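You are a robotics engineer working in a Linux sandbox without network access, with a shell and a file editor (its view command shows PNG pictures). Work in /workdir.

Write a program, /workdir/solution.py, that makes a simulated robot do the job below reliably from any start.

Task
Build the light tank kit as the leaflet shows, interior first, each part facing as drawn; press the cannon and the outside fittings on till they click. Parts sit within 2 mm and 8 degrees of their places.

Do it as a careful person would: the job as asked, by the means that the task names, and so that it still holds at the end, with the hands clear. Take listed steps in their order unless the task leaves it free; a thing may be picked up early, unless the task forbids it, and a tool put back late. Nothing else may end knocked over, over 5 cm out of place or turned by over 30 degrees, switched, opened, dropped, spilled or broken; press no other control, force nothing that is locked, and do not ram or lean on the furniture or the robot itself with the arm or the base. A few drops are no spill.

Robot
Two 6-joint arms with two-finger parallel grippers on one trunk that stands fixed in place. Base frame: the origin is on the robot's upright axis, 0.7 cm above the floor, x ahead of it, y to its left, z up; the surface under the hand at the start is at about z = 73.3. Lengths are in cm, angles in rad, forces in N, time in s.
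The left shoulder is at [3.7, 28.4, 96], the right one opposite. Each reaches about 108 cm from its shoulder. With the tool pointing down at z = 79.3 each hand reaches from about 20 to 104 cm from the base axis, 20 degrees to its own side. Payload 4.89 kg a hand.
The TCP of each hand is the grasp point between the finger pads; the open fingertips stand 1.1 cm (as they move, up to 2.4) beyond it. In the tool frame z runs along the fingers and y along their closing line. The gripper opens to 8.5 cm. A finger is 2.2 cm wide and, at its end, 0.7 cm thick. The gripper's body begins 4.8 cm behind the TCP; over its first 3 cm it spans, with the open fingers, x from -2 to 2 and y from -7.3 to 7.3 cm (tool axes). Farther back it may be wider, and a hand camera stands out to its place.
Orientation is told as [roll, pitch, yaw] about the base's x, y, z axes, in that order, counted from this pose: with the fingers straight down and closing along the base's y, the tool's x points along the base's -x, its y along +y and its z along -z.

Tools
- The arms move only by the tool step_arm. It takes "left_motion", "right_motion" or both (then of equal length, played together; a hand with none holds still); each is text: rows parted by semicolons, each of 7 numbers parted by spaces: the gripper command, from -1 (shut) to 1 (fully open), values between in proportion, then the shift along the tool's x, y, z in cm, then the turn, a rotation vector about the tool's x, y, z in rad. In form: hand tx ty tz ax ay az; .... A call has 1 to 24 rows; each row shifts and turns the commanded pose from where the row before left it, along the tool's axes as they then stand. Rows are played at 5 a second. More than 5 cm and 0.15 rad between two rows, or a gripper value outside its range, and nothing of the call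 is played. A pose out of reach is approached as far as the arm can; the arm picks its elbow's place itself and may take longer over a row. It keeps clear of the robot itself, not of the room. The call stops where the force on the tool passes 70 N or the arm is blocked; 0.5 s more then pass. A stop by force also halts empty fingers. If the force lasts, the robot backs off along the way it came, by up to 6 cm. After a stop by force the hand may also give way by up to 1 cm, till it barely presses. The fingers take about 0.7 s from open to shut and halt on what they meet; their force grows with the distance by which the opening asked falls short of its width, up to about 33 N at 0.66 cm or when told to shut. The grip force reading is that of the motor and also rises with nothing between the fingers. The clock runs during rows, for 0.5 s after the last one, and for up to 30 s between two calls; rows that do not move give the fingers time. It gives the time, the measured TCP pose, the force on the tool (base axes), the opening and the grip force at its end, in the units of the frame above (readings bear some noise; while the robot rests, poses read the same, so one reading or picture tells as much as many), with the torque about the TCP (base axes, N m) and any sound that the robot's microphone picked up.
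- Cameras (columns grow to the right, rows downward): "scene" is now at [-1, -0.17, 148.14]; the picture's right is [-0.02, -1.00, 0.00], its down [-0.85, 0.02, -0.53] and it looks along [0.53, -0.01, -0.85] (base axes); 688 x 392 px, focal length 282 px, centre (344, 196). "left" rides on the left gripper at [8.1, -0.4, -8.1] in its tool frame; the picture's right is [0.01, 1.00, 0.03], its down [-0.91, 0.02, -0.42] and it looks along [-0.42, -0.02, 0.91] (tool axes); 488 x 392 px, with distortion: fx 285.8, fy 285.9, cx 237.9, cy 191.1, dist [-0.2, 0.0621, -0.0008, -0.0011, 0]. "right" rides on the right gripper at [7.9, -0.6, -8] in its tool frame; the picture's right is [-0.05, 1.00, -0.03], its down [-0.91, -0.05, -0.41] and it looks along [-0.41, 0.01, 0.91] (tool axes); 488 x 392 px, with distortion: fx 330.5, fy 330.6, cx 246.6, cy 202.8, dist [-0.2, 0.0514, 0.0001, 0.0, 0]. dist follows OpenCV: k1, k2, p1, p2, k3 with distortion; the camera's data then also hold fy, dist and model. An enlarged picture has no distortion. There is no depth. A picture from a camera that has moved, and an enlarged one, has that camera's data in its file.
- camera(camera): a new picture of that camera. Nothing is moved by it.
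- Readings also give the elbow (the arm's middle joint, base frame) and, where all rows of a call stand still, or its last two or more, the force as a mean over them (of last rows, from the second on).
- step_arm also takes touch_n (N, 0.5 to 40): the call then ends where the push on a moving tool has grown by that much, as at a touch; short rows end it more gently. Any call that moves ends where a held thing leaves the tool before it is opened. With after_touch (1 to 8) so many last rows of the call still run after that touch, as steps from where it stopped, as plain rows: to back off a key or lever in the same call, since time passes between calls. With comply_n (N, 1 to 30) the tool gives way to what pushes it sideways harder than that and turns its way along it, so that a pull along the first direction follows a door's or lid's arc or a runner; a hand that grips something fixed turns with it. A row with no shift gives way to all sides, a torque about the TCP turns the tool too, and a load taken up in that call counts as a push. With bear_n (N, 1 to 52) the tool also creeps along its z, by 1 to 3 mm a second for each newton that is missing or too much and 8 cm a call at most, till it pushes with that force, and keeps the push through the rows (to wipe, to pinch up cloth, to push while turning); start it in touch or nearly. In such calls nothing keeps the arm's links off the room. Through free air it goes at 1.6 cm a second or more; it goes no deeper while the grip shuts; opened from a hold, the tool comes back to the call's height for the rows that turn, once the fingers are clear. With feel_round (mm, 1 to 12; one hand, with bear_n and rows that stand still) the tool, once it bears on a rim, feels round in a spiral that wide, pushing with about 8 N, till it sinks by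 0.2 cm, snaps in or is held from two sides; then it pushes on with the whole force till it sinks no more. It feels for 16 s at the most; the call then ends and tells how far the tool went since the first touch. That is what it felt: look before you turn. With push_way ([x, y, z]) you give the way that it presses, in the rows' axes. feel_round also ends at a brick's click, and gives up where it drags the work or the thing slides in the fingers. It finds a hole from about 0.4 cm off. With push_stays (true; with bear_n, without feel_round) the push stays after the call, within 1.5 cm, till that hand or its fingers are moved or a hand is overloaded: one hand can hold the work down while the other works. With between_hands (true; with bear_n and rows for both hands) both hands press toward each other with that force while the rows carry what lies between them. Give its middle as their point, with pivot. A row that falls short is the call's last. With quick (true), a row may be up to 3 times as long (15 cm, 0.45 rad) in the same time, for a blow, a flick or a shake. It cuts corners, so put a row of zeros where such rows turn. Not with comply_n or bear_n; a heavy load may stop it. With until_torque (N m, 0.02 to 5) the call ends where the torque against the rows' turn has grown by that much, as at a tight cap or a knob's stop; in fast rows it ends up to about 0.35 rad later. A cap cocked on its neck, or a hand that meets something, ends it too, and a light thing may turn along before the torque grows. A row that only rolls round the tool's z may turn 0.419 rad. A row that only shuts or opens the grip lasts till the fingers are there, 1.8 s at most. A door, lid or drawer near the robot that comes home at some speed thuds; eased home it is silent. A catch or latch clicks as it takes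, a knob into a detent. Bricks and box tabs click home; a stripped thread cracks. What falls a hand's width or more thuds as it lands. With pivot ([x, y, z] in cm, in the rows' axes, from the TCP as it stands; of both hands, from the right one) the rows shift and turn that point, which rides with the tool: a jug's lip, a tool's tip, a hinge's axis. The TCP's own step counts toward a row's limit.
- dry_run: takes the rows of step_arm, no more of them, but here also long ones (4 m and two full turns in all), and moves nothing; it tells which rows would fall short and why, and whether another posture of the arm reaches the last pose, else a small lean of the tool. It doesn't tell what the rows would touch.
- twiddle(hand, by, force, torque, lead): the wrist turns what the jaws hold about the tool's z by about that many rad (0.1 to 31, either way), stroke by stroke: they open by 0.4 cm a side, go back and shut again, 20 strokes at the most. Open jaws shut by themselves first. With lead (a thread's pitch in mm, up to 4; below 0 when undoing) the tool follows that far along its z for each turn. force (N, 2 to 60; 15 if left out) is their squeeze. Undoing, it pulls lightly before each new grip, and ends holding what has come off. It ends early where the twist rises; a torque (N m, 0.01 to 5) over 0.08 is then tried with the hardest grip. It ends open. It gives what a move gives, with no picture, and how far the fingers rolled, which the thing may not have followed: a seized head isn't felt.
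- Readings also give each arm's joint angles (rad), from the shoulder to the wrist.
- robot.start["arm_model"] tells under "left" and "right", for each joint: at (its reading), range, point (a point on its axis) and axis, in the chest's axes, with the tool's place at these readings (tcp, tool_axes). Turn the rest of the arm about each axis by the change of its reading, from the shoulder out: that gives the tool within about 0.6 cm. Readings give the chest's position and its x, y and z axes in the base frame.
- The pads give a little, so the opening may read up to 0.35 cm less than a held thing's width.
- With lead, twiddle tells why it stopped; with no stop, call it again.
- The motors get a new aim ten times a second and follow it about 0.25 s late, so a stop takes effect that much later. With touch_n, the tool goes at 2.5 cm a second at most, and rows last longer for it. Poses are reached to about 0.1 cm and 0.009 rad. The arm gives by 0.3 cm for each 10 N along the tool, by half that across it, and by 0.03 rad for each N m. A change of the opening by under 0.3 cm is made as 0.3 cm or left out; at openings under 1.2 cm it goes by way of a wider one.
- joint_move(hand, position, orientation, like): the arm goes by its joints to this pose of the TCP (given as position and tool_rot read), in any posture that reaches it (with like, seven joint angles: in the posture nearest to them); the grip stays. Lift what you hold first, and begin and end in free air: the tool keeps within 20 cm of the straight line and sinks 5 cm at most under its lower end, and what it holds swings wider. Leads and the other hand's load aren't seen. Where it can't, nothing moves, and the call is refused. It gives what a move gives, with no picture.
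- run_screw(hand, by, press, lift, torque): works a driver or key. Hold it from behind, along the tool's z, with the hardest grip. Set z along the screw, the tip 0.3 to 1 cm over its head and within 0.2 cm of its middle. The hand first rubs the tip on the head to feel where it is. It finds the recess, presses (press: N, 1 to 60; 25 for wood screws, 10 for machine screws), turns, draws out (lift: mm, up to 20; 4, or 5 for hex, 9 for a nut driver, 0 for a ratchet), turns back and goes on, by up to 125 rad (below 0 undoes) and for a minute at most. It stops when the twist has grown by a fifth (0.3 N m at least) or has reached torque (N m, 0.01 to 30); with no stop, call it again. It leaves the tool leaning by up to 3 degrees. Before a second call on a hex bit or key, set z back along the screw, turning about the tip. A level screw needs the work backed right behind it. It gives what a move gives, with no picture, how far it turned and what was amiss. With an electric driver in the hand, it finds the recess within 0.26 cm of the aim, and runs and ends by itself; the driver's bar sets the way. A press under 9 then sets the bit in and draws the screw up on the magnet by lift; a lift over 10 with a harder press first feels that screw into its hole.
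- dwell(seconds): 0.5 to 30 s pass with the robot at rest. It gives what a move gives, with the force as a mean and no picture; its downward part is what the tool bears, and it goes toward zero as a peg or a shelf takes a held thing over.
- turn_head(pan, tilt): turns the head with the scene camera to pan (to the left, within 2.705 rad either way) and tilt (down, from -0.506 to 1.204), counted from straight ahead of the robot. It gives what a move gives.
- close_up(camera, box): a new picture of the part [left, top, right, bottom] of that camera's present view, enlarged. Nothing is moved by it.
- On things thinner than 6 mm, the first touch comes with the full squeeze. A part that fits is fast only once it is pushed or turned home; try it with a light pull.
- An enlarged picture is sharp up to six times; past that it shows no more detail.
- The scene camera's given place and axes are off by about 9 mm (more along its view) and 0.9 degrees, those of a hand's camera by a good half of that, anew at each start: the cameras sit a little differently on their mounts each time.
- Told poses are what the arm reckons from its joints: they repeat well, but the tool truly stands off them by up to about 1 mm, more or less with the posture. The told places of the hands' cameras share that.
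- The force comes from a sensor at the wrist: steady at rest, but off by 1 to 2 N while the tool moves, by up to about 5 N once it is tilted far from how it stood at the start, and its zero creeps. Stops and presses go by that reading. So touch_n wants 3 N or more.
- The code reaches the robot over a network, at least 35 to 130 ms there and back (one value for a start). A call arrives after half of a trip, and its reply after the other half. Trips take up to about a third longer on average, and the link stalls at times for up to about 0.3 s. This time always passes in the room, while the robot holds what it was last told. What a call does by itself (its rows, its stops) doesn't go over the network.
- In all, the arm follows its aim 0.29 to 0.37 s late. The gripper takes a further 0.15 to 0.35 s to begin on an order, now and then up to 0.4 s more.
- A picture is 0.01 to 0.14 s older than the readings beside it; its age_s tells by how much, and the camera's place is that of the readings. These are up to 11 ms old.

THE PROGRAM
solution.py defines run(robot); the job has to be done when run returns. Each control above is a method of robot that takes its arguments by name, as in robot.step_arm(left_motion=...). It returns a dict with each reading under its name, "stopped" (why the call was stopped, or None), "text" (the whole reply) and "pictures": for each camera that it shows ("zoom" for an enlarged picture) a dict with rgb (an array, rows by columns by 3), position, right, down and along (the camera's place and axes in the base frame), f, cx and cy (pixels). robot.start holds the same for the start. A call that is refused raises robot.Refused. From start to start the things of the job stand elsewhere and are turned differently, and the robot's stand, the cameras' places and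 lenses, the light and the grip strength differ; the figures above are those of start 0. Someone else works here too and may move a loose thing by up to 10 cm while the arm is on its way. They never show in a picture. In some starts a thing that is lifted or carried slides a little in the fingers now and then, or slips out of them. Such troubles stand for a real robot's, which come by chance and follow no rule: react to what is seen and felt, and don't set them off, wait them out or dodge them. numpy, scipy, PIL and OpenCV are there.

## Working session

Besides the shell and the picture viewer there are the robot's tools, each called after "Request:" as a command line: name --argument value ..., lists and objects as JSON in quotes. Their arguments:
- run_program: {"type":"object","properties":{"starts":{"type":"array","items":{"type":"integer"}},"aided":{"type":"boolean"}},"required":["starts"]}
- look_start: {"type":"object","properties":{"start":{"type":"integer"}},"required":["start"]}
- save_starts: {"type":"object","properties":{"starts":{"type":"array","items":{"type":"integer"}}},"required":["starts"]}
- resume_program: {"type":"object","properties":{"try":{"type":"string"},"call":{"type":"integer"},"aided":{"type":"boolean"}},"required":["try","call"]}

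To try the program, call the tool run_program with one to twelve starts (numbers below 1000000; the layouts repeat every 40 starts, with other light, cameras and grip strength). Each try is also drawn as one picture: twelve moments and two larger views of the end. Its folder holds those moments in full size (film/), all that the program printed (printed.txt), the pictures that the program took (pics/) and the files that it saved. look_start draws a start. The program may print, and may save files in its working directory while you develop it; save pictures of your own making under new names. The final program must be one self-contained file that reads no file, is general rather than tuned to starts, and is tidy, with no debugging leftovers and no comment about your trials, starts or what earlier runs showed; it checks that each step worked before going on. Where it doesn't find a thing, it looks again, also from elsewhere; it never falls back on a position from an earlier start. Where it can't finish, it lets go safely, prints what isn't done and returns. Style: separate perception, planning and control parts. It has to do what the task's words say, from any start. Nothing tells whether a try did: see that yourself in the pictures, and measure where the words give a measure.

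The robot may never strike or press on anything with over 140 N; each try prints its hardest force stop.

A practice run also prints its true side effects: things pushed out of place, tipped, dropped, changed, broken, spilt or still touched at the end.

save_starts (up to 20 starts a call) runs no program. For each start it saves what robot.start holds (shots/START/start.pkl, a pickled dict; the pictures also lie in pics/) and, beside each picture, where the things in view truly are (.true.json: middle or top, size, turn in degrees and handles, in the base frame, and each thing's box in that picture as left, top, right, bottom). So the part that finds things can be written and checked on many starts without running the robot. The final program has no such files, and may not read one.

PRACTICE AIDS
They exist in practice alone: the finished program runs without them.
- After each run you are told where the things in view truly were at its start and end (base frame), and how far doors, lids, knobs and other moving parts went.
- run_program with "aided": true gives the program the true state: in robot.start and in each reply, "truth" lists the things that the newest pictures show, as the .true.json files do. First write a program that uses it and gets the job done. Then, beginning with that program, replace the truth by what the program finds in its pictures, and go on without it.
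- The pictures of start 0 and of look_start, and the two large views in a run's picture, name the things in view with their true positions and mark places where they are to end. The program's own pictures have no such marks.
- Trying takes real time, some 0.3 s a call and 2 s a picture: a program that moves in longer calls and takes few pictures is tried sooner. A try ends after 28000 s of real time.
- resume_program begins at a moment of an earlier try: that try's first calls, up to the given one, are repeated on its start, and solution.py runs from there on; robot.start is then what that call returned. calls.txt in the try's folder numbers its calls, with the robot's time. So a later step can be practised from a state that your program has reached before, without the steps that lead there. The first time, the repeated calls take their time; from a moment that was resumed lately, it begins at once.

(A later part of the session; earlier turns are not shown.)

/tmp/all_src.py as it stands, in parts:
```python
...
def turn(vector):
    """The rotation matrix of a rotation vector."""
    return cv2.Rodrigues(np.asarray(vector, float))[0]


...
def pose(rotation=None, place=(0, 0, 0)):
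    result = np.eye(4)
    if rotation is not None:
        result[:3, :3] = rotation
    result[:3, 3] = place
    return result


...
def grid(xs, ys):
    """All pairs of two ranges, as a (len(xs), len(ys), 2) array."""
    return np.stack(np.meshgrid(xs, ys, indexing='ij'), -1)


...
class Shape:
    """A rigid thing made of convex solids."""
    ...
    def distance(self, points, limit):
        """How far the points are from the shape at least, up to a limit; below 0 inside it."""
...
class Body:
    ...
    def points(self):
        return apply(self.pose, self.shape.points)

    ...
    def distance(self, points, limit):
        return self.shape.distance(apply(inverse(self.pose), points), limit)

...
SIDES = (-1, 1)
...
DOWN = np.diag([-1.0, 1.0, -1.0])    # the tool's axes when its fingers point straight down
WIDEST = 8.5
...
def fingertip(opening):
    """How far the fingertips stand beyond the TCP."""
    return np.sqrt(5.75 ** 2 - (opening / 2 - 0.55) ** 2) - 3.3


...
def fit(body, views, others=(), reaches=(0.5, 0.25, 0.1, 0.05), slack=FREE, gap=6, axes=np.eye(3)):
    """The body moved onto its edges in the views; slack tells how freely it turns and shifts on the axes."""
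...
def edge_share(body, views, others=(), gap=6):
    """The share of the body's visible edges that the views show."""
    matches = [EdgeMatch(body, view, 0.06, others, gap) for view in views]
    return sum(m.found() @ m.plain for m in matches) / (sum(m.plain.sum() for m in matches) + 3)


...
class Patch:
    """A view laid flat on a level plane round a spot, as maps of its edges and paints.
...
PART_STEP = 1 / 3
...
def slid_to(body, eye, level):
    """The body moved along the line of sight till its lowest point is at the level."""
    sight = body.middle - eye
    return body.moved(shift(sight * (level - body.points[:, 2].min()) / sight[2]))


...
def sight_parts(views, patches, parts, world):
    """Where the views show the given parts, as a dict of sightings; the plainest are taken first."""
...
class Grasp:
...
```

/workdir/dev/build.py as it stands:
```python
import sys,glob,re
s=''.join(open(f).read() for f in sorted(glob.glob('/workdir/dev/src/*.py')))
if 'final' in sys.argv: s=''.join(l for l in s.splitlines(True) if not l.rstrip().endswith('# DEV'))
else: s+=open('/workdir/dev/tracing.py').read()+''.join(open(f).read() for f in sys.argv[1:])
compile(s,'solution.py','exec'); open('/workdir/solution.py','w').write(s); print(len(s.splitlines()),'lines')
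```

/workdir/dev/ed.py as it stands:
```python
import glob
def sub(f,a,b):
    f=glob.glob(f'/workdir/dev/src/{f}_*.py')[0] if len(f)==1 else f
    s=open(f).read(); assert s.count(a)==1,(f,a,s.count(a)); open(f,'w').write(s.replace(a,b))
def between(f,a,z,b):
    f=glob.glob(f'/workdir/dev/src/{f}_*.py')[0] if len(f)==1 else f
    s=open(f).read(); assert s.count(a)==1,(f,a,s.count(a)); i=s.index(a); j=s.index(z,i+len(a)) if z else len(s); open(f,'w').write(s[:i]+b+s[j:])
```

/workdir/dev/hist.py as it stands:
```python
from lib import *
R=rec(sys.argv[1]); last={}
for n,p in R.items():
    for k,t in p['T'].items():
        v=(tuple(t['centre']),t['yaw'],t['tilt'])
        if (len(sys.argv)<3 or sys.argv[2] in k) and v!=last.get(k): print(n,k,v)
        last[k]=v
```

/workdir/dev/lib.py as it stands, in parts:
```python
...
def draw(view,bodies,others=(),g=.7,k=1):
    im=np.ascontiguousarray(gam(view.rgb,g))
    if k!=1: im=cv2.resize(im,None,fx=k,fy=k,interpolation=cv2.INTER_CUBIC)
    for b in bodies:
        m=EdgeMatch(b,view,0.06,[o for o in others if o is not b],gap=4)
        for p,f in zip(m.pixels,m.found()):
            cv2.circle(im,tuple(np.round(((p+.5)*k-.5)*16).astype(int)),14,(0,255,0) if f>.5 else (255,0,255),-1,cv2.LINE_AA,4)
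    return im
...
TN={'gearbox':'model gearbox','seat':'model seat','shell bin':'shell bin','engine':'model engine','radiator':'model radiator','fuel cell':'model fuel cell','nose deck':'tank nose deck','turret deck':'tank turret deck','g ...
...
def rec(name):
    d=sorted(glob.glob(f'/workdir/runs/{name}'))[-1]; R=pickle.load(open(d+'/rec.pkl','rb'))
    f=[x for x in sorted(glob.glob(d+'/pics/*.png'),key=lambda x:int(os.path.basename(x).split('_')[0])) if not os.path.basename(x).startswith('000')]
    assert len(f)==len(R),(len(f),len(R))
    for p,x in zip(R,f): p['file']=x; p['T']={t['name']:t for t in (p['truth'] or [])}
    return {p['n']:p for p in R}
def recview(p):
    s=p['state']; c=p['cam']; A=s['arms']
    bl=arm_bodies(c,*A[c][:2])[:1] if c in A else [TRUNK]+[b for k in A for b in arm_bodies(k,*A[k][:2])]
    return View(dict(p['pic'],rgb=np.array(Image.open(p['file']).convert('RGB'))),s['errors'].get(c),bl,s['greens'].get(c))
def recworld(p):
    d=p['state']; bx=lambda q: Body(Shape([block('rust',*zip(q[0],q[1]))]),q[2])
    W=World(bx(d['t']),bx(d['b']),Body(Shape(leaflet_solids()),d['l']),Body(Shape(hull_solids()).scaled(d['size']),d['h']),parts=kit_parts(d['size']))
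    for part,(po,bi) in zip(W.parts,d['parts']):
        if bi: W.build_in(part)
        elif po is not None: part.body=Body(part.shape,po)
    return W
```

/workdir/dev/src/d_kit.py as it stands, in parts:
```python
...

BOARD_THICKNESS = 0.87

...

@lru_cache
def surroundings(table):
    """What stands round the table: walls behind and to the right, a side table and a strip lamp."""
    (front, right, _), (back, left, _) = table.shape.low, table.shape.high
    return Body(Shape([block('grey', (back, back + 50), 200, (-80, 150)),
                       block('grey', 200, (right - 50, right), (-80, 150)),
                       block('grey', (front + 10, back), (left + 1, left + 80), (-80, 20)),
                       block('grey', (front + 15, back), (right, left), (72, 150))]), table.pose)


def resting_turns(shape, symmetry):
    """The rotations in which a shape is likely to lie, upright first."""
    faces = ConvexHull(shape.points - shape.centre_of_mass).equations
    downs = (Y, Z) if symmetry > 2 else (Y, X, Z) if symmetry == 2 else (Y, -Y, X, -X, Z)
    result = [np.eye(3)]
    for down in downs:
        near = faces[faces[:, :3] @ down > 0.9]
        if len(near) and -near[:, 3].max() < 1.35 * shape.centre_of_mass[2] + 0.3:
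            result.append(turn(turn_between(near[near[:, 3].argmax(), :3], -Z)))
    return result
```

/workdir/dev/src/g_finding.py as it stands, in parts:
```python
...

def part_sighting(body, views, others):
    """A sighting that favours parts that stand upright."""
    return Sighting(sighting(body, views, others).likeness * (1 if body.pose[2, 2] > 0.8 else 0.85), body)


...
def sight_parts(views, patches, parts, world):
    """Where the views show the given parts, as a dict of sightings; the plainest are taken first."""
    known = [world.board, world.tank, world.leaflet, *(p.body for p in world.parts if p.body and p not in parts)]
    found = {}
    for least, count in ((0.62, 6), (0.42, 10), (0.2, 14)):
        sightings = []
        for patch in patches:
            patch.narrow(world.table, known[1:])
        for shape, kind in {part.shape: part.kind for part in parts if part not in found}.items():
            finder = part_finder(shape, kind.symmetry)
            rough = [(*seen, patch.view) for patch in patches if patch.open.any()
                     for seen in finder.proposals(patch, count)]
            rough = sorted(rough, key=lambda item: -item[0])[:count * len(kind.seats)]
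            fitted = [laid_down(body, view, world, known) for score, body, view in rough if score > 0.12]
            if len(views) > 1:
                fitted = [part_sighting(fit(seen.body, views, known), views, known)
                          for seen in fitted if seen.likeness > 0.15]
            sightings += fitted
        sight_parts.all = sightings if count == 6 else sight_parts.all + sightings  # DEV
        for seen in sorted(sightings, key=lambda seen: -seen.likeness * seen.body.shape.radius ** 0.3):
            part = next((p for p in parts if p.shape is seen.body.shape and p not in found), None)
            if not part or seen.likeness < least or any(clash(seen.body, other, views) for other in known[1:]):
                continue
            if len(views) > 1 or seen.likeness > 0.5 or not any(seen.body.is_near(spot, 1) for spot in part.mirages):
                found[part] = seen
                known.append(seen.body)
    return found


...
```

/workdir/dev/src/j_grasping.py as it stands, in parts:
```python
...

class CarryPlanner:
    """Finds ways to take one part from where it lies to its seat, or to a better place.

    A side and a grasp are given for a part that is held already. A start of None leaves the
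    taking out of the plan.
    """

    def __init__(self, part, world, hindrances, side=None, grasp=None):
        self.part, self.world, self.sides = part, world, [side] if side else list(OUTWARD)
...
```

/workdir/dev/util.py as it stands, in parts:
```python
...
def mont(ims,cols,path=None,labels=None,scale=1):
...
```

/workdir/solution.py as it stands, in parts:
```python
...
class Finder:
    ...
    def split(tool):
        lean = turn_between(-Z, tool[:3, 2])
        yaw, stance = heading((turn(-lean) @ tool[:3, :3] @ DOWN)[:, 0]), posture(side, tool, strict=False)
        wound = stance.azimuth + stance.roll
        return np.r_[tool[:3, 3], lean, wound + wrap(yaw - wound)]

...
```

```bash
cd /workdir/dev; cat > /tmp/e.py <<'E'
from ed import *
between('j','@lru_cache\ndef grasp_families','class CarryPlanner','''@lru_cache
def grasp_families(shape, symmetry):
    """Grasps across the shape's outer faces, in lists of one tool rotation each, the best first."""
    firm = Shape([solid for solid in shape.solids if np.ptp(solid.points, axis=0).min() > 0.545])
    spins = [turn(Z * angle) for angle in np.linspace(0, 2 * np.pi, max(symmetry, 4), endpoint=False)]
    spins += [turn(X * side * np.pi / 2) for side in SIDES]
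    families = [grasps_on(firm, spin @ DOWN @ turn(Y * pitch * np.pi / 12)) for spin in spins for pitch in range(24)]
    return [family for family in families if family]


def grasps_on(shape, rotation):
    """Grasps of one tool rotation, rated by the patches of the shape that the two pads touch."""
    local = shape.points @ rotation
    low, high = local.min(0), local.max(0)
    width = high[1] - low[1]
    spots = grid(np.arange(low[0] + 0.03, high[0], 0.1), np.arange(low[2] + 0.01, high[2], 0.05)).reshape(-1, 2) @ [X, Z]
    faces = [spots + Y * y for y in (low[1] + 0.06, high[1] - 0.06)] if width < WIDEST - 1.2 else []
    faces = [face[shape.distance(face @ rotation.T, 0.01) < 0] for face in faces]
    if not faces or not all(map(len, faces)):
        return []
    grasps = []
    for aside in (0, -0.3, 0.3, -0.6, 0.6, -0.9, 0.9, -1.3, 1.3, -2.0, 2.0, -3.0, 3.0):
        x = min(faces, key=len)[:, 0].mean() + aside
        strips = [face[np.abs(face[:, 0] - x) < 1.1] for face in faces]
        if not all(len(strip) and np.ptp(strip[:, 0]) > 0.25 for strip in strips):
            continue
        for bite in (0.39, 0.55, 0.7, 0.85, 1.05, 1.3, 1.6, 2.0):
            tip = max(strip[:, 2].min() for strip in strips) + bite
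            patches = [strip[strip[:, 2] < tip] for strip in strips]
            one, other = (patch.mean(0) for patch in patches)
            if tip < high[2] and np.linalg.norm((one - other)[::2]) < 0.2 * width:
                area, lever = min(map(len, patches)) * 0.1 * 0.05, np.linalg.norm((rotation @ (one + other) / 2)[:2])
                hold = pose(rotation, rotation @ [x, (low[1] + high[1]) / 2, tip - fingertip(width)])
                grasps.append(Grasp(hold, width, 0.5 / area + 0.25 / bite + 0.6 * lever + 0.3 * abs(aside)))
    return sorted(grasps, key=lambda grasp: grasp.cost)


''')
sub('d','BOARD_THICKNESS = 0.87','BOARD_THICKNESS = 0.85')
sub('g','''                fitted = [part_sighting(fit(seen.body, views, known), views, known)
''','''                fitted = [part_sighting(grounded(fit(seen.body, views, known), views, world), views, known)
''')
sub('g','''def part_sighting(''','''def grounded(body, views, world):
    """A body fitted to several views, rid of its error in depth if it rests on the board or the table."""
    lowest = body.points[:, 2].min()
    level = min((world.level, world.table.pose[2, 3]), key=lambda level: abs(level - lowest))
    return slid_to(body, np.mean([view.eye for view in views], axis=0), level) if abs(level - lowest) < 0.3 else body


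def part_sighting(''')
E
python /tmp/e.py 2>&1 || (cp /tmp/e.py e_.py; python e_.py); cat t17.py; cat par.sh
```

```text
Traceback (most recent call last):
  File "/tmp/e.py", line 1, in <module>
    from ed import *
ModuleNotFoundError: No module named 'ed'
from lib import *
import time
for st in map(int,sys.argv[1:]):
    W=fakeworld(st); rest={k:resting_pose(k,W,W.tank.middle) for k in OUTWARD}; other={'left':'right','right':'left'}
    H={k:arm_bodies(other[k],rest[other[k]],8.5) for k in OUTWARD}; out=[]; T0=time.time(); V=len(sys.argv)<3
    eye=np.array([0,0,148.]); 
    for k in OUTWARD:
        cv=calibration_viewpoints(k,W,H); seq=[rest[k],unhiding_pose(k,W,eye),*cv,rest[k]]
        if len(cv)<6: out.append(f'cal {k} {len(cv)}')
        for a,b in zip(seq,seq[1:]):
            if route(k,a,b,gripper_points(8.5),W,H[k]) is None: out.append('CALROUTE')
    for p in W.parts:
        for n in range(6):
            rest={k:resting_pose(k,W,p.body.middle) for k in OUTWARD}; H={k:arm_bodies(other[k],rest[other[k]],8.5) for k in OUTWARD}
            t0=time.time(); vp=stereo_viewpoints(p.body,W,H,rest)
            if not vp: out.append(p.kind.name+' NOVIEW')
            t1=time.time(); c=next_carry(p,W,H)
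            if not c: out.append(p.kind.name+' NOPLAN'); W.build_in(p); break
            q=c.part; pick=q.body.pose@c.grasp.hold; drop=c.goal.pose@c.grasp.hold; t2=time.time(); ol=np.vstack([gripper_points(round(c.grasp.width,1)),apply(inverse(c.grasp.hold),q.shape.points)])
            R=[route(c.side,pick,drop,ol,W,H[c.side]),route(c.side,drop,rest[c.side],gripper_points(8.5),W,H[c.side])]
            if vp: k,pr=vp[0]; R+=[route(k,rest[k],pr[0],gripper_points(8.5),W,H[k]),route(k,*pr,gripper_points(8.5),W,H[k]),route(c.side,pr[1] if k==c.side else rest[c.side],pick,gripper_points(8.5),W,H[c.side])]
            d='%s %s c%.1f t%d/%d %s z%.2f f%.2f o%.1f'%(q.kind.name[:8],c.side[0],c.cost,np.degrees(tilt(pick)),np.degrees(tilt(drop)),'XY'[int(abs(c.grasp.hold[1,1])>.5)],apply(c.grasp.hold,[0,0,fingertip(c.grasp.width)])[2],c.fall,c.opening-c.grasp.width)+('' if c.seats else ' MOVE')+''.join(' NOROUTE%d'%i for i,r in enumerate(R) if r is None)
            if V: print(d,'%.1f %.1f %.1fs'%(t1-t0,t2-t1,time.time()-t2),[r and len(r) for r in R])
            elif 'NOR' in d or (not c.seats and (q is not p or n)) or (c.seats and tilt(drop)>.1 and c.cost>4) or t2-t1>15: out.append(d+(' %ds'%(t2-t1))*(t2-t1>15))
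            if c.seats: W.build_in(p); break
            q.body=c.goal; q.moves+=1
        else: out.append(p.kind.name+' LOOP'); W.build_in(p)
    print(st,'%.0fs'%(time.time()-T0),'; '.join(out),flush=True)
#!/bin/bash
# usage: par.sh script args...  (two processes)
export OMP_NUM_THREADS=1 OPENBLAS_NUM_THREADS=1; s=$1; shift; a=(); b=(); i=0
for x in "$@"; do if ((i++%2)); then b+=($x); else a+=($x); fi; done
python $s ${a[@]} > /tmp/o1.txt 2>&1 & python $s ${b[@]} > /tmp/o2.txt 2>&1; wait; cat /tmp/o1.txt /tmp/o2.txt
```

```bash
cd /workdir/dev; rm e_.py; python t17.py 5 | cut -d' ' -f1-10 | cut -c1-60
```

```text
gearbox l c1.4 t0/0 Y z2.38 f0.00 o1.1 0.6 1.8
seat r c2.8 t0/0 Y z0.99 f0.00 o0.6 0.7 1.2
shell bi r c1.1 t0/0 Y z1.23 f0.00 o1.1 0.3
engine r c0.6 t0/0 Y z2.18 f0.00 o1.1 0.3 2.1
radiator l c0.9 t0/0 Y z2.23 f0.00 o1.1 0.5 2.5
fuel cel r c1.4 t0/0 Y z2.38 f0.00 o1.1 0.6
nose dec r c2.8 t0/0 X z0.82 f0.22 o1.1 0.3
turret d r c3.9 t0/0 X z1.42 f0.45 o1.1 0.4
exhaust  l c3.0 t0/0 X z0.88 f0.00 o1.1 0.5
grille d l c3.9 t0/0 X z1.42 f0.45 o1.1 0.4
turret l c1.0 t0/0 Y z0.69 f0.00 o1.1 0.3 1.0
cannon r c0.9 t0/0 Y z0.51 f0.00 o1.1 0.4 0.8
searchli r c1.2 t0/0 Y z0.36 f0.00 o1.1 0.2 0.6
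cupola l c1.5 t0/0 Y z0.31 f0.00 o1.1 0.3 1.2
hatch r c2.1 t0/0 Y z0.40 f0.00 o1.1 0.4 2.0
crate r c1.1 t0/0 X z0.49 f0.00 o1.1 0.3 1.4
crate l c1.1 t0/0 X z0.49 f0.00 o1.1 0.3 0.1
drum l c1.0 t1/1 X z1.62 f0.00 o1.1 MOVE 0.3
drum l c3.9 t58/30 X z1.15 f0.00 o1.1 MOVE 0.4
drum l c0.8 t0/0 X z0.47 f0.00 o1.1 0.4 0.1
drum r c4.1 t28/59 X z1.62 f0.00 o1.1 MOVE 0.2
drum l c0.8 t0/0 X z0.47 f0.00 o1.1 0.3 0.2
5 50s 
```

```bash
cd /workdir/dev; cat >> tracing.py <<'E'
_print = print
def print(*a, **k):
    if k or 'Stopped' in str(a) or 'Error' in str(a): _print(*[str(x)[:700 if k or 'Error' in str(a) else 100] for x in a], **k)
E
cat > tr.py <<'E'
import sys,re,glob
# compact digest of traces: tr.py RUNGLOB [from-regex [count]]
for d in sorted(glob.glob('/workdir/runs/'+sys.argv[1])):
    L=open(d+'/trace.txt').read().splitlines(); print('==',d.split('/')[-1],L[-1])
    def short(l):
        l=re.sub(r'^\[ *\d+ (p\d+)\]',r'\1',l); l=re.sub(r'stopped in row (\d+) \(\w+ hand\): (.{14})[^\[]*',r'r\1 \2 ',l)
        return re.sub(r' +',' ',l.replace('-0. ','0 ').replace('0. ','0 ').replace('deg','d').replace('[ ','['))[:200]
    if len(sys.argv)>2:
        i=next(i for i,l in enumerate(L) if re.search(sys.argv[2],l)); skip='seen1|tank |pre |sights' if len(sys.argv)<5 else sys.argv[4]
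        for l in [l for l in L[i:] if not re.search(skip,l)][:int(sys.argv[3])]: print(short(l))
    else:
        c=''
        for l in L:
            if 'CARRY' in l: c=l.split('CARRY')[1]
            if 'SETBACK' in l or '70 N' in l or 'Error' in l or 'blocked' in l: print(short(l)[:70],'<-',short(c)[:62])
E
python build.py
```

```text
2120 lines
```

Request:
run_program --starts '[0,5,17]' --aided true

```text
start 0: the program ran to its end; ended at 943 s after 436 calls; force stops 0; side effects: none; picture: runs/012_start0/film.png
truly, at the start (base frame, cm): tank lower hull middle [49.2, -0.6, 76.8], turned -86.0 degrees; model gearbox middle [50.2, 32.8, 75.9], turned -84.0 degrees; model seat middle [30.0, 13.0, 76.1], turned -64.0 degrees; shell bin middle [59.2, -27.7, 76.0], turned -26.0 degrees; model engine middle [57.5, -17.7, 76.0], turned 92.0 degrees; model radiator middle [51.7, 37.8, 76.0], turned 35.0 degrees; model fuel cell middle [34.3, 2.2, 75.9], turned 118.0 degrees; tank nose deck middle [39.3, 35.1, 75.4], turned -107.0 degrees; tank turret deck middle [48.4, -23.5, 75.4], turned 162.0 degrees; tank grille deck middle [43.6, 24.1, 75.1], turned -109.0 degrees; tank exhaust deck middle [42.9, -33.9, 75.5], turned 167.0 degrees; tank turret middle [33.3, -18.0, 75.9], turned 131.0 degrees; model cannon middle [34.5, 24.3, 75.1], turned 84.0 degrees; tank cupola middle [69.3, 34.2, 74.1], turned -116.0 degrees; model searchlight middle [50.6, -40.0, 74.4], turned -2.0 degrees; round tank hatch middle [38.2, 19.3, 74.8], turned 12.0 degrees
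truly, at the end (base frame, cm): tank lower hull middle [49.3, -0.6, 76.8], turned -87.0 degrees; model gearbox middle [49.8, -9.4, 77.6], turned -88.0 degrees; shell bin middle [49.3, -1.9, 77.7], turned 93.0 degrees; model engine middle [49.0, 3.6, 77.7], turned 93.0 degrees; model radiator middle [48.8, 7.3, 77.7], turned -87.0 degrees; model fuel cell middle [48.6, 9.4, 77.6], turned 93.0 degrees; tank nose deck middle [49.8, -9.0, 80.0], turned -87.0 degrees; tank turret deck middle [49.4, -2.9, 80.0], turned -87.0 degrees; tank grille deck middle [49.0, 3.0, 79.7], turned -86.0 degrees; tank exhaust deck middle [48.7, 8.6, 80.1], turned -87.0 degrees; tank turret middle [49.5, -4.0, 82.4], turned -87.0 degrees; model cannon middle [50.0, -11.1, 82.2], turned -86.0 degrees; tank cupola middle [50.3, -1.7, 84.3], turned -132.0 degrees; model searchlight middle [47.8, -4.3, 84.6], turned -88.0 degrees; round tank hatch middle [52.8, -9.4, 81.3], turned 3.0 degrees; model locker middle [43.3, -3.2, 79.6], turned 94.0 degrees

start 5: the program ran to its end; ended at 1482 s after 754 calls; force stops 0; side effects: none; picture: runs/012_start5/film.png
truly, at the start (base frame, cm): tank lower hull middle [46.9, -10.9, 77.5], turned -100.0 degrees; model gearbox middle [56.5, 15.6, 76.6], turned 169.0 degrees; model seat middle [31.4, 3.0, 76.8], turned -79.0 degrees; shell bin middle [52.4, -49.4, 76.7], turned 136.0 degrees; model engine middle [41.8, -46.5, 76.7], turned -107.0 degrees; model radiator middle [56.1, 21.2, 76.7], turned 19.0 degrees; model fuel cell middle [35.5, -16.6, 76.6], turned 133.0 degrees; tank nose deck middle [37.1, -59.1, 75.3], turned 108.0 degrees; tank turret deck middle [43.5, -36.8, 76.1], turned 101.0 degrees; tank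 grille deck middle [44.8, 18.7, 75.8], turned -113.0 degrees; tank exhaust deck middle [46.3, 10.4, 76.2], turned 75.0 degrees; tank turret middle [30.0, -33.9, 76.6], turned 82.0 degrees; model cannon middle [37.3, 8.0, 75.8], turned 70.0 degrees; tank cupola middle [34.8, 20.7, 75.7], turned -157.0 degrees; model searchlight middle [49.0, -57.6, 75.1], turned -112.0 degrees; round tank hatch middle [48.1, 5.2, 75.6], turned 78.0 degrees
truly, at the end (base frame, cm): tank lower hull middle [48.0, -11.0, 77.5], turned -104.0 degrees; model gearbox middle [46.0, -19.2, 78.3], turned 77.0 degrees; model engine middle [48.9, -7.0, 78.3], turned 77.0 degrees; model radiator middle [49.8, -3.5, 78.3], turned -103.0 degrees; tank nose deck middle [46.1, -18.8, 80.6], turned -104.0 degrees; tank turret deck middle [47.5, -13.0, 80.6], turned -103.0 degrees; tank grille deck middle [48.8, -7.6, 80.3], turned -104.0 degrees; tank exhaust deck middle [50.1, -2.3, 80.7], turned -104.0 degrees; tank turret middle [47.2, -14.1, 82.9], turned -104.0 degrees; model cannon middle [45.6, -20.7, 82.7], turned -104.0 degrees; tank cupola middle [48.6, -12.2, 84.8], turned -171.0 degrees; model searchlight middle [45.5, -13.9, 85.0], turned -104.0 degrees; round tank hatch middle [48.8, -20.0, 81.9], turned 24.0 degrees; model locker middle [53.2, -14.4, 80.2], turned -104.0 degrees; model fuel drum middle [44.3, -1.4, 80.7], turned 76.0 degrees; model locker middle [41.8, -11.7, 80.2], turned -103.0 degrees

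start 17: the program ran to its end; ended at 1391 s after 721 calls; force stops 0; side effects: none; picture: runs/012_start17/film.png
truly, at the start (base frame, cm): tank lower hull middle [50.1, -10.6, 78.1], turned -112.0 degrees; model gearbox middle [59.0, 18.5, 77.4], turned -95.0 degrees; model seat middle [37.6, 23.3, 77.5], turned -29.0 degrees; shell bin middle [58.1, -30.8, 77.5], turned -180.0 degrees; model engine middle [44.1, -51.5, 76.6], turned -60.0 degrees; model radiator middle [59.3, 24.2, 77.4], turned 178.0 degrees; model fuel cell middle [33.9, -42.1, 77.4], turned 113.0 degrees; tank nose deck middle [47.3, -42.1, 76.9], turned 48.0 degrees; tank turret deck middle [49.5, -31.8, 76.9], turned 100.0 degrees; tank grille deck middle [51.3, 20.6, 76.6], turned 87.0 degrees; tank exhaust deck middle [50.8, 11.7, 76.9], turned 102.0 degrees; tank turret middle [38.4, -30.1, 77.3], turned 66.0 degrees; model cannon middle [41.7, 9.9, 76.6], turned -108.0 degrees; tank cupola middle [53.5, 5.3, 76.5], turned -20.0 degrees; model searchlight middle [53.6, -50.8, 75.5], turned -109.0 degrees; round tank hatch middle [66.2, 30.3, 75.5], turned 86.0 degrees
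truly, at the end (base frame, cm): tank lower hull middle [50.1, -10.6, 78.1], turned -112.0 degrees; model gearbox middle [47.0, -18.2, 78.9], turned -112.0 degrees; model radiator middle [52.8, -3.8, 79.0], turned 68.0 degrees; tank nose deck middle [47.2, -17.8, 81.2], turned -112.0 degrees; tank turret deck middle [49.3, -12.5, 81.2], turned -112.0 degrees; tank grille deck middle [51.4, -7.4, 80.9], turned -112.0 degrees; tank exhaust deck middle [53.3, -2.6, 81.2], turned -112.0 degrees; tank turret middle [48.9, -13.4, 83.4], turned -111.0 degrees; model cannon middle [46.6, -19.6, 83.2], turned -111.0 degrees; tank cupola middle [50.5, -11.8, 85.2], turned -23.0 degrees; model searchlight middle [47.3, -13.0, 85.4], turned -111.0 degrees; round tank hatch middle [49.6, -19.3, 82.4], turned 22.0 degrees; model locker middle [61.9, 14.0, 76.5], turned -180.0 degrees; model fuel drum middle [36.6, -0.6, 76.6], turned -40.0 degrees; model locker middle [57.4, -58.0, 75.6], turned -180.0 degrees; model fuel drum middle [34.6, -16.5, 76.6], turned -167.0 degrees
Stopped: the hatch could not be built in. Parts not built in: hatch, crate, crate, drum, drum.
```

```bash
cd /workdir/dev; python tr.py '012*'
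```

```text
== 012_start0 [ 966 p165] END
p98 SETBACK it has moved <-  cannon left c1.0 t0/0 Y z0.58 w2.73 f0.00 o1.1 SEAT
== 012_start17 [1439 p348] END
p125 SETBACK it does not sit right <-  hatch left c2.3 t3/0 Y z0.36 w2.06 f0.00 o1.1 SEAT
p231 SETBACK it is nowhere to be seen <-  hatch left c2.3 t3/0 Y z0.36 w2.06 f0.00 o1.1 SEAT
p258 SETBACK the left arm has no clear way <-  hatch left c2.3 t3/0 Y z0.36 w2.06 f0.00 o1.1 SEAT
p271 SETBACK the left arm has no clear way <-  hatch left c2.3 t3/0 Y z0.36 w2.06 f0.00 o1.1 SEAT
p284 SETBACK the left arm has no clear way <-  hatch left c2.3 t3/0 Y z0.36 w2.06 f0.00 o1.1 SEAT
p297 SETBACK the left arm has no clear way <-  hatch left c2.3 t3/0 Y z0.36 w2.06 f0.00 o1.1 SEAT
p310 SETBACK the left arm has no clear way <-  hatch left c2.3 t3/0 Y z0.36 w2.06 f0.00 o1.1 SEAT
p323 SETBACK the left arm has no clear way <-  hatch left c2.3 t3/0 Y z0.36 w2.06 f0.00 o1.1 SEAT
p336 SETBACK the left arm has no clear way <-  hatch left c2.3 t3/0 Y z0.36 w2.06 f0.00 o1.1 SEAT
p348 SETBACK the hatch could not be built in <-  hatch left c2.3 t3/0 Y z0.36 w2.06 f0.00 o1.1 SEAT
== 012_start5 [2005 p242] END
p103 SETBACK the fingers do not hold the cannon <-  cannon right c1.0 t1/0 Y z0.52 w2.64 f0.00 o1.1 SEAT
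p174 SETBACK it does not go onto its pegs <-  drum right c1.0 t2/0 X z1.43 w3.65 f0.00 o1.1 SEAT
p197 SETBACK it does not go onto its pegs <-  drum right c0.9 t7/0 X z0.88 w3.65 f0.00 o1.1 SEAT
p220 SETBACK it does not go onto its pegs <-  drum left c1.3 t17/0 X z1.43 w3.65 f0.00 o1.1 SEAT
```

```bash
cd /workdir/dev; python tr.py '012_start0' 'CARRY nose' 200 'seen1|seen2|tank |pre |sights|held' | cut -c1-130 | awk '!/ load /|| ++n%2==0'
```

```text
== 012_start0 [ 966 p165] END
p67 CARRY nose deck left c2.9 t0/0 X z0.89 w6.08 f0.22 o1.1 SEAT
p70 load 0.45 [-0.01 -0.05 0 ] [0.1 -0.1 -0.1]d* | 0.45 [-0.01 -0.05 0.01] [0.1 -0.2 -0.1]d
p70 left r12 changed by as [49.65 -9.04 81.46] [0.5, 0.1, 1.8] 6.08
p70 let go at [0.02 0.02 -0.01] [0.3 0.3 0 ]d 6.08
p71 seated 0.62 [0.04 -0.04 0 ] [0.1 -0.1 -0.1]d* | 0.51 [0.03 0.19 0.1 ] [4.6 0.1 0 ]d
p73 CARRY turret deck right c3.9 t0/0 X z1.49 w6.08 f0.45 o1.1 SEAT
p76 load 0.67 [0.01 -0.01 0 ] [0.1 0.1 0 ]d* | 0.71 [0.03 -0.01 -0.05] [0.1 0.4 0.1]d
p76 right r11 changed by as [49.25 -2.82 82.53] [0.7, 0.4, 0.8] 6.08
p76 let go at [0 0.05 0.39] [-0.1 -0.5 -0.1]d 6.08
p77 seated 0.82 [-0.04 0.01 0 ] [0.1 0 -0.1]d* | 0.59 [0.01 0.28 0.08] [6.8 -1.5 -1.4]d
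p79 CARRY exhaust deck right c2.1 t0/0 X z0.92 w5.56 f0.00 o1.1 SEAT
p82 load 0.51 [0.01 0 0 ] [0 0 -0.1]d* | 0.51 [0.03 0 -0.04] [0.1 0.2 -0.1]d
p82 right r13 changed by as [48.54 8.66 81.62] [0.6, 0.3, 0.3] 5.55
p82 let go at [-0.02 0.05 0.01] [0.3 0.1 0.1]d 5.55
p83 seated 0.64 [-0.03 0.02 0 ] [0.1 0 0.1]d* | 0.70 [-0.02 -0.04 0.1 ] [-0.3 -0.2 0.1]d
p85 CARRY grille deck left c3.9 t0/0 X z1.49 w5.45 f0.45 o1.1 SEAT
p88 load 0.63 [-0.01 0.01 0 ] [0.1 0.2 0 ]d* | 0.62 [-0.01 0.01 0 ] [0.1 0.3 0 ]d
p88 left r18 changed by as [48.99 3.05 82.69] [0.3, -1.5, 0.4] 5.43
p88 let go at [0.02 0.07 0.41] [0.3 0 0.4]d 5.43
p89 seated 0.75 [0.04 -0.01 0 ] [0.2 0 0 ]d* | 0.59 [0.08 0.24 0.14] [5.7 -1. -0.3]d
p91 CARRY turret right c0.7 t1/0 Y z0.79 w5.79 f0.00 o1.1 SEAT
p94 load 0.42 [0.02 -0.02 0 ] [-0.1 0.1 0.1]d* | 0.41 [0.02 -0.02 0.01] [-0.1 0.1 0.2]d
p94 right r12 changed by as [49.38 -2.83 83.35] [0.4, 0.4, 0.5] 5.89
p94 let go at [-0.03 0.07 0.01] [0.6 -0.2 0.2]d 5.89
p95 seated 0.60 [-0.04 0.03 -0.01] [0.1 -0.3 0.7]d* | 0.63 [0 0.05 0 ] [0.5 -1.4 0.5]d
p97 CARRY cannon left c1.0 t0/0 Y z0.58 w2.73 f0.00 o1.1 SEAT
p98 SETBACK it has moved
p113 CARRY cannon left c1.0 t0/0 Y z0.58 w2.73 f0.00 o1.1 SEAT
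p116 load 0.41 [-0.01 0.03 0 ] [0 0 0.1]d* | 0.43 [0 0.03 -0.01] [0 -0.3 0.1]d
p116 left r12 changed by as [49.65 -7.39 84.32] [1.0, -0.7, 1.9] 2.74
p116 left bear10 [49.66 -7.42 84.29] [0.6, -0.3, 9.1] 2.74
p116 left bear20 snap [49.64 -7.46 84.2 ] [-0.4, 1.5, 19.7] 2.74
p116 let go at [0.07 0.05 0.03] [0.6 0.1 0.2]d 2.74
p117 seated 0.26 [-0.02 -0.17 0 ] [0 0 1.4]d | 0.67 [-0.08 -0.15 0.09] [0.5 0.1 -1.5]d*
p119 CARRY searchlight right c1.2 t0/0 Y z0.44 w1.47 f0.00 o1.1 SEAT
p122 load 0.31 [0.03 -0.01 0 ] [0 0 0.1]d* | 0.26 [0.2 -0.04 -0.26] [0 -0.6 0.3]d
p122 right r9 changed by as [47.67 -4.46 86.88] [0.6, 0.1, 0.6] 1.44
p122 right bear10 [47.69 -4.45 86.77] [0.5, -1.3, 9.6] 1.44
p122 right bear20 snap [47.69 -4.4 86.36] [-1.2, -2.6, 18.5] 1.44
p122 let go at [-0.02 0.02 0.01] [0 -0.2 -0.2]d 1.44
p123 seated 0.78 [0 0.01 0 ] [0 0 -0.3]d* | 0.77 [0.05 0.01 -0.07] [-0.1 -0.4 -0.3]d
p125 CARRY cupola left c1.6 t1/0 X z0.37 w2.83 f0.00 o1.1 SEAT
p128 load 0.17 [0 -0.03 0 ] [0 0 -0.1]d* | 0.17 [-0.16 -0.03 0.08] [0 3. -0.]d
p128 left r12 changed by as [50.19 -1.6 86.41] [0.4, -0.5, 1.8] 2.85
p128 left bear10 [50.2 -1.62 86.38] [-1.9, 0.9, 9.6] 2.85
p128 left bear20 [50.21 -1.64 86.35] [-1.1, 1.9, 18.5] 2.85
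p128 left bear30 snap [50.22 -1.63 86.26] [-2.8, 4.5, 30.2] 2.85
p128 let go at [0.02 0.08 0.01] [ 0.5 0.1 -45.1]d 2.85
p129 seated 0.52 [0.01 0.04 0 ] [0 0 -0.2]d* | 0.51 [0.01 0 -0.03] [-4.6 -0.5 -0.4]d
p131 CARRY hatch left c2.0 t0/0 X z0.30 w2.20 f0.00 o1.1 SEAT
p134 load 0.19 [-0.04 -0.01 0 ] [0 0 0.]d* | 0.21 [0.12 0 0.19] [0 -7.5 0 ]d
p134 left r12 changed by as [52.86 -9.35 83.35] [-0.9, -0.6, -0.1] 2.17
p134 let go at [0.02 -0.01 0.05] [-0.1 -0.1 0 ]d 2.17
p135 seated 0.58 [0.01 -0.02 0 ] [0 0 0.1]d | 0.71 [0.02 0.02 -0.09] [-0.3 0.8 0.4]d*
p137 CARRY crate right c1.2 t0/0 X z0.54 w4.68 f0.00 o1.1 SEAT
p140 load 0.41 [0.04 0 0 ] [0 0 0.1]d* | 0.41 [0.06 0 -0.05] [0 0.6 0.2]d
p140 right r17 changed by as [55.67 -2.47 81.88] [0.0, -0.4, -0.2] 4.67
p140 right bear10 snap [55.72 -2.5 81.47] [-2.0, -0.3, 9.8] 4.67
p140 let go at [0.04 -0.01 -0.03] [0 -0.3 -0.2]d 4.67
p141 seated 0.54 [-0.04 -0.07 0 ] [0 0 -0.4]d* | 0.55 [-0.04 -0.02 0.1 ] [0.1 -0.1 -0.4]d
p143 CARRY crate left c1.0 t0/0 X z0.54 w4.68 f0.00 o1.1 SEAT
p146 load 0.34 [0.01 0 0 ] [0 0 -0.1]d* | 0.35 [0 0 -0.02] [0 0.8 -0.1]d
p146 left r20 changed by as [43.04 -3.25 81.43] [0.3, -0.6, -0.7] 4.67
p146 let go at [-0.03 0.05 -0.05] [-0.4 -0.7 180 ]d 4.67
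p147 seated 0.72 [0.05 -0.02 0 ] [-0.1 0 0.1]d* | 0.74 [0.04 -0.04 0.01] [-1.2 0.4 -0.1]d
p149 CARRY drum right c3.7 t41/45 X z1.49 w3.77 f0.00 o1.1 MOVE [34.12 -4.96 75.36]
p150 right r17 changed by as [32.38 -4.95 77.26] [1.9, -0.6, 0.1] 3.76
p150 let go at [12.04 -21.27 -4.7 ] [0.7 -0.3 -3.4]d 3.76
p152 CARRY drum left c0.8 t0/0 X z0.56 w3.77 f0.00 o1.1 SEAT
p155 load 0.44 [0.03 -0.02 0 ] [0 0 0.]d* | 0.46 [0.1 -0.01 -0.06] [0 -1.1 0.1]d
p155 left r12 changed by as [55.17 8.46 81.68] [-0.3, -0.6, 1.2] 3.76
p155 left bear10 [55.18 8.45 81.64] [-2.3, -0.1, 9.9] 3.76
p155 left bear20 snap [55.14 8.41 81.56] [-3.8, -0.9, 19.0] 3.76
p155 let go at [0.06 0.05 -0.01] [ 0.3 0.5 -179.8]d 3.76
p156 seated 0.63 [0 0.05 0 ] [0 0 -0.1]d* | 0.51 [-0.05 -0.49 0.13] [-20.3 1. -1. ]d
p158 CARRY drum right c3.8 t55/30 X z1.02 w3.77 f0.00 o1.1 MOVE [55.43 -20.79 75.36]
p159 right r18 changed by as [54.28 -21.79 77.13] [1.4, 0.4, 0.0] 3.76
p159 let go at [29.03 11.09 -4.74] [0.6 0.6 41.8]d 3.76
p161 CARRY drum right c0.8 t0/0 X z0.56 w3.77 f0.00 o1.1 SEAT
p164 load 0.42 [-0.02 -0.03 0 ] [0 0 0.]d* | 0.43 [-0.01 -0.03 -0.03] [0 0.4 0 ]d
p164 right r13 changed by as [42.41 7.69 81.74] [0.2, -0.5, 1.5] 3.76
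p164 right bear10 [42.45 7.69 81.72] [-0.9, -2.3, 9.6] 3.76
p164 right bear20 [42.45 7.7 81.69] [-0.8, -3.6, 18.8] 3.76
p164 right bear30 snap [42.4 7.67 81.62] [-5.9, -6.7, 28.6] 3.76
p164 let go at [0 0.09 -0.12] [ -0.5 0.6 -179.8]d 3.76
p165 seated 0.66 [-0.02 -0.01 0 ] [0 0 -0.4]d* | 0.59 [0.05 0.76 0.16] [28.8 -1.7 1.2]d
p165 END
```

View /workdir/runs/012_start0/film.png

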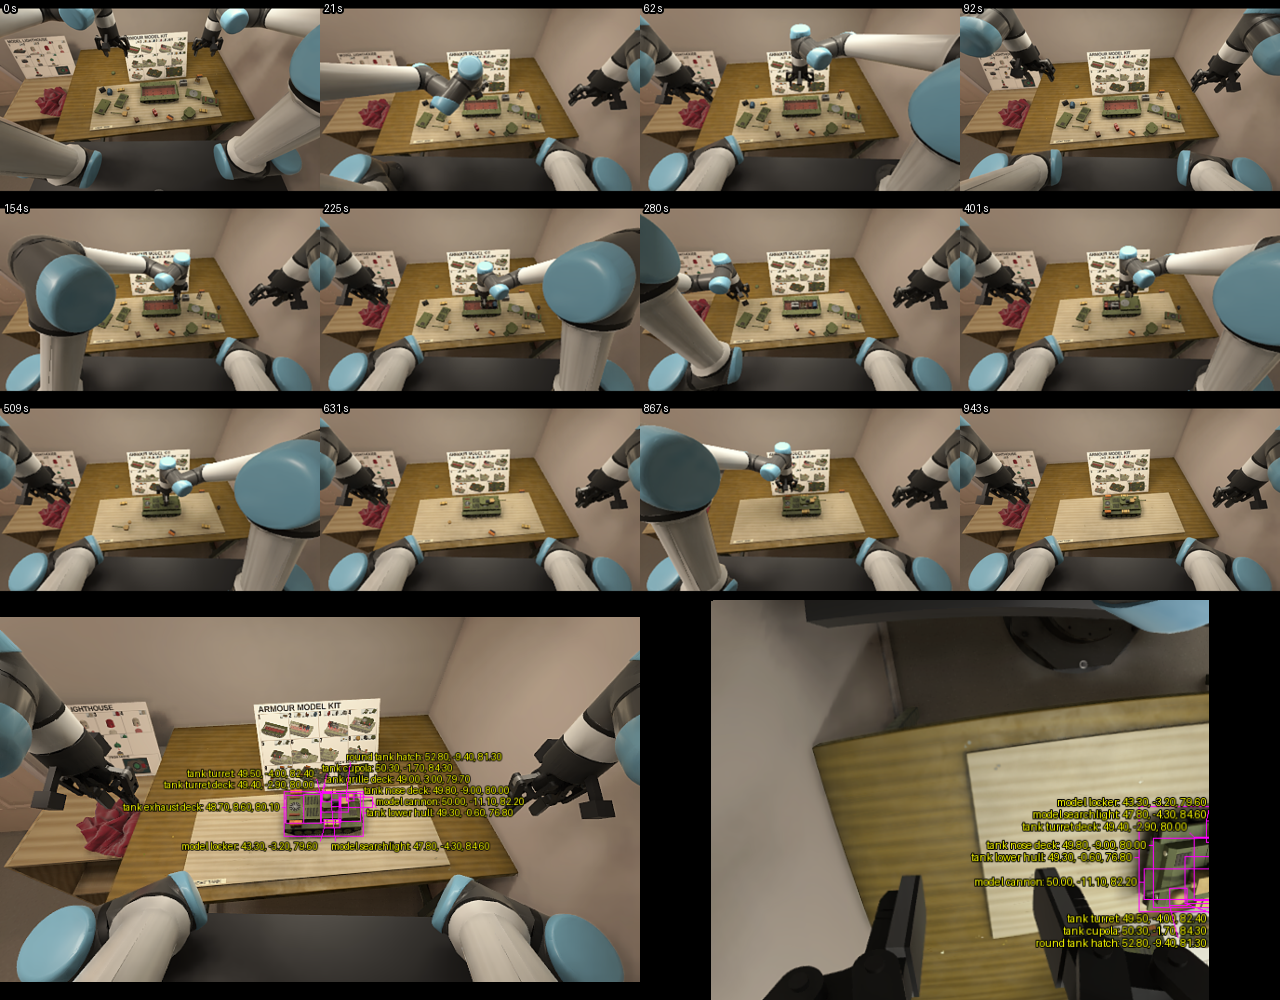

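```bash
cd /workdir/dev; sed -i 's/(.{14})\[^\\\[\]\*/(.{14}).{0,60}? ?(snap|thud|)\\s*(?=\\[)/; s/r\\1 \\2 /r\\1 \\2 \\3/' tr.py; python tr.py '012_start17' 'CARRY hatch' 14 'seen1|pre ' | cut -c1-150;  python tr.py '012_start5' 'CARRY drum' 90 'seen1|tank|bear[234]| load ' | cut -c1-150 | head -60
```

```text
== 012_start17 [1439 p348] END
p121 CARRY hatch left c2.3 t3/0 Y z0.36 w2.06 f0.00 o1.1 SEAT
p122 held 2.04 [-0.05 0 0.09] [0 0 0.]d
p123 load 0.34 [-0.13 -0.03 0 ] [0 0 0.]d* | 0.37 [-0.25 -0.06 0.23] [0 -1.6 0 ]d
p123 tank 0.53 [-0.06 0.04 0.05] [0 0 0.4]d
p124 load 0.20 [0.03 0.01 0 ] [0 0 -0.]d* | 0.22 [-0.11 0.03 0.15] [0 0.2 0 ]d
p124 tank 0.49 [-0.02 -0.02 0.02] [0.1 -0.1 0.1]d
p124 left r13 changed by as [49.68 -19.26 84.63] [0.6, 0.4, 1.8] 2.04
p124 left bear10 snap [49.63 -19.28 84.49] [-1.4, 3.5, 10.0] 2.04
p124 let go at [0.06 0.02 -0.13] [0.3 -0.2 90.1]d 2.04
p125 seated 0.61 [-0.04 -0.01 0 ] [0 0 -0.2]d | 0.79 [0.07 -0.06 -0.18] [0.3 -0.1 -1.2]d*
p125 SETBACK it does not sit right
p139 seen2 | unseen ['hatch']
p153 seen2 | unseen ['hatch']
p167 seen2 | unseen ['hatch']
== 012_start5 [2005 p242] END
p157 CARRY drum right c3.7 t56/30 X z1.16 w3.65 f0.00 o1.1 MOVE [50.31 8.71 76.12]
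p158 pre 0.70 [-0.01 0 -0.03] [0.1 0 0 ]d
p158 held 3.65 [0.08 0 -0.04] [0 0 0.]d
p158 right r18 changed by as [48.58 8.75 78.04] [-0.6, 0.3, -0.9] 3.65
p158 let go at [-11.41 -5.81 -4.63] [0.3 -0.1 10 ]d 3.65
p160 seen2 drum 0.45 [50.2 8.8 76.1] t0 | unseen []
p160 CARRY drum left c0.8 t0/0 X z0.48 w3.65 f0.00 o1.1 SEAT
p161 pre 0.50 [0.02 0.02 0 ] [-0.1 0 -0.1]d
p161 held 3.65 [0.01 0 0 ] [0 0 0.]d
p163 left r14 changed by as [54.42 -3.6 82.29] [0.9, -0.3, 0.8] 3.65
p163 left bear10 [54.46 -3.64 82.28] [-0.3, 0.8, 9.1] 3.65
p163 let go at [0 0.11 -0.1 ] [0.4 -0.2 -0.3]d 3.65
p164 seated 0.42 [0.01 -0.03 0 ] [0 0 0.]d* | 0.40 [-0.33 0.47 0.38] [22.7 8.6 3.1]d
p166 seen2 drum 0.40 [28. 6.5 74.9] t2 | unseen []
p166 CARRY drum right c1.0 t2/0 X z1.43 w3.65 f0.00 o1.1 SEAT
p167 pre 0.34 [-0.08 0.1 0 ] [0.1 0.1 -1.2]d
p167 held 3.65 [0 0 0.05] [0 0 0.]d
p168 right r17 changed by as [42.88 -1.71 84.91] [-0.4, -0.6, 0.8] 3.65
p169 right r4 changed by as [42.89 -1.71 84.91] [-0.6, -0.7, 0.4] 3.65
p169 right bear10 [42.91 -1.69 84.88] [-2.7, -1.5, 10.7] 3.65
p169 right bear50 [42.75 -1.52 84.01] [-14.3, 0.0, 44.2] 3.65
p169 right r2 changed by as [42.79 -1.57 84.02] [-1.7, -0.3, 0.8] 3.65
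p170 right r11 changed by as [42.79 -1.51 84.02] [-0.9, -0.6, -0.1] 3.65
p170 right bear10 [42.8 -1.5 84. ] [-3.3, -1.8, 10.0] 3.65
p170 right bear50 [42.71 -1.35 83.35] [-13.6, -3.1, 40.4] 3.65
p171 right r16 changed by as [42.59 -1.6 83.29] [-1.4, 0.2, 0.0] 3.65
p171 right bear10 [42.6 -1.6 83.28] [-3.8, -1.0, 10.2] 3.65
p171 right bear50 [42.65 -1.55 82.23] [-13.5, -6.9, 50.0] 3.65
p172 right bear10 [41.73 -1.17 82.31] [-1.1, -0.3, -0.8] 3.65
p172 right bear50 [41.72 -1.12 81.77] [-13.6, -9.2, 50.7] 3.65
p173 right bear10 [41.83 -1.26 82.36] [-0.7, -0.7, -1.2] 3.65
p173 right bear50 [41.82 -1.26 81.73] [-13.8, -7.4, 49.0] 3.65
p174 right bear10 [41.5 -1.16 82.36] [-0.7, -0.1, -1.2] 3.65
p174 right bear50 [41.5 -1.15 81.72] [-14.5, -8.7, 52.3] 3.65
p174 SETBACK it does not go onto its pegs
p187 let go at [1.86 -8.25 -5.2 ] [ 0 -0.1 -124.4]d 3.65
p189 seen2 drum 0.43 [34.5 -1.5 75.8] t7 | unseen []
p189 CARRY drum right c0.9 t7/0 X z0.88 w3.65 f0.00 o1.1 SEAT
p190 pre 0.39 [-0.09 0.1 -0.02] [0.1 -0.3 -2.5]d
p190 held 3.67 [-0.02 0 0.02] [0 0 0.]d
p191 right r16 changed by as [43.21 -1.46 84.31] [-1.3, -1.1, -0.3] 3.67
p192 right r4 changed by as [43.2 -1.48 84.31] [-1.1, -0.7, -0.7] 3.67
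p192 right bear10 [43.15 -1.51 84.28] [-1.0, 0.3, 8.6] 3.67
p192 right bear50 [43.06 -1.41 83.32] [-12.6, -1.8, 41.7] 3.65
p193 right r13 changed by as [43.19 -1.67 83.31] [-1.9, -1.0, 0.0] 3.65
p193 right bear10 [43.19 -1.66 83.29] [-4.1, -2.0, 9.7] 3.65
p193 right bear50 [43.14 -1.57 82.07] [-11.0, -2.9, 47.1] 3.65
p194 right r16 changed by as [43.81 -1.74 82.83] [-2.4, -0.2, 0.3] 3.65
p194 right bear10 [43.83 -1.73 82.81] [-4.3, -1.0, 9.1] 3.65
p194 right bear50 [43.63 -1.61 82.37] [-16.2, 0.4, 46.1] 3.65
p195 right r14 changed by as [44.02 -1.45 82.74] [-2.7, 0.3, -0.6] 3.65
p195 right bear10 [43.99 -1.41 82.69] [-4.5, -0.3, 6.6] 3.65
p195 right bear50 [43.91 -1.33 82.34] [-16.6, -1.3, 47.6] 3.65
p196 right r11 changed by as [44.44 -1.62 83.11] [-1.9, 0.1, 0.6] 3.65
p196 right bear10 [44.44 -1.6 83.07] [-3.7, -0.4, 7.9] 3.65
p196 right bear50 [44.17 -1.43 82.41] [-20.9, -0.6, 49.3] 3.65
p197 right r14 changed by as [44.45 -1.59 82.62] [-2.4, -0.4, -0.1] 3.65
p197 right bear10 [44.45 -1.57 82.57] [-4.3, -1.1, 8.2] 3.65
p197 right bear50 [44.33 -1.43 82.17] [-15.1, -0.9, 47.4] 3.65
```

```bash
cd /workdir/dev; cat > t19.py <<'E'
# replay a stereo look: t19.py RUN n partname
from lib import *
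R=rec(sys.argv[1]); ims=[]
for n in map(int,sys.argv[2].split(',')):
    V=[recview(R[n-1]),recview(R[n])]; W=recworld(R[n]); part=[p for p in W.parts if p.kind.name==sys.argv[3] and not p.built_in][0]; target=part.body; part.body=None
    radius=part.shape.radius+4.5
    parts=[part]+[o for o in W.parts if o is not part and not o.built_in and (not o.body or np.linalg.norm(o.body.middle-target.middle)<radius)]
    S=sight_parts(V,[Patch(v,target.middle,(radius,radius),PART_STEP) for v in V],parts,W)
    print('was',target.middle,target.pose[:3,2],[(t['centre'],t['yaw'],t['tilt']) for t in R[n]['truth'] or [] if t['name']==TN[sys.argv[3]]])
    for s in sorted([s for s in sight_parts.all if s.body.shape is part.shape],key=lambda s:-s.likeness)[:6]: print('  %.2f'%s.likeness,s.body.middle,s.body.pose[:3,2],'%.2f'%edge_share(s.body,V,[W.board],4))
    ims+=[draw(v,[s.body for s in S.values()]+[W.board],[W.board]) for v in V]
mont(ims,2,'v/a.png',scale=1 if len(ims)<3 else .8)
E
python t19.py 012_start5 166,189 drum
```

```text
was [28.282  6.734 74.873] [-0.45  -0.892  0.026] [([28.2, 6.6, 75.0], -26.0, 86)]
  0.40 [28.039  6.523 74.936] [-0.029 -0.033  0.999] 0.52
  0.40 [28.039  6.523 74.936] [-0.029 -0.033  0.999] 0.52
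  0.40 [28.039  6.523 74.936] [-0.029 -0.033  0.999] 0.52
  0.33 [28.234  6.7   74.915] [-0.447 -0.893  0.058] 0.45
  0.33 [28.234  6.7   74.915] [-0.447 -0.893  0.058] 0.45
  0.33 [28.234  6.7   74.915] [-0.447 -0.893  0.058] 0.45
was [34.239 -1.803 76.117] [0. 0. 1.] [([34.7, -1.4, 75.8], -42.0, 86)]
  0.43 [34.536 -1.515 75.813] [0.044 0.117 0.992] 0.57
  0.43 [34.536 -1.515 75.813] [0.044 0.117 0.992] 0.57
  0.30 [34.806 -1.342 75.77 ] [-0.667 -0.743  0.061] 0.42
  0.30 [34.806 -1.342 75.77 ] [-0.667 -0.743  0.061] 0.42
  0.30 [34.806 -1.342 75.77 ] [-0.667 -0.743  0.061] 0.42
  0.30 [34.806 -1.342 75.77 ] [-0.667 -0.743  0.061] 0.42
```

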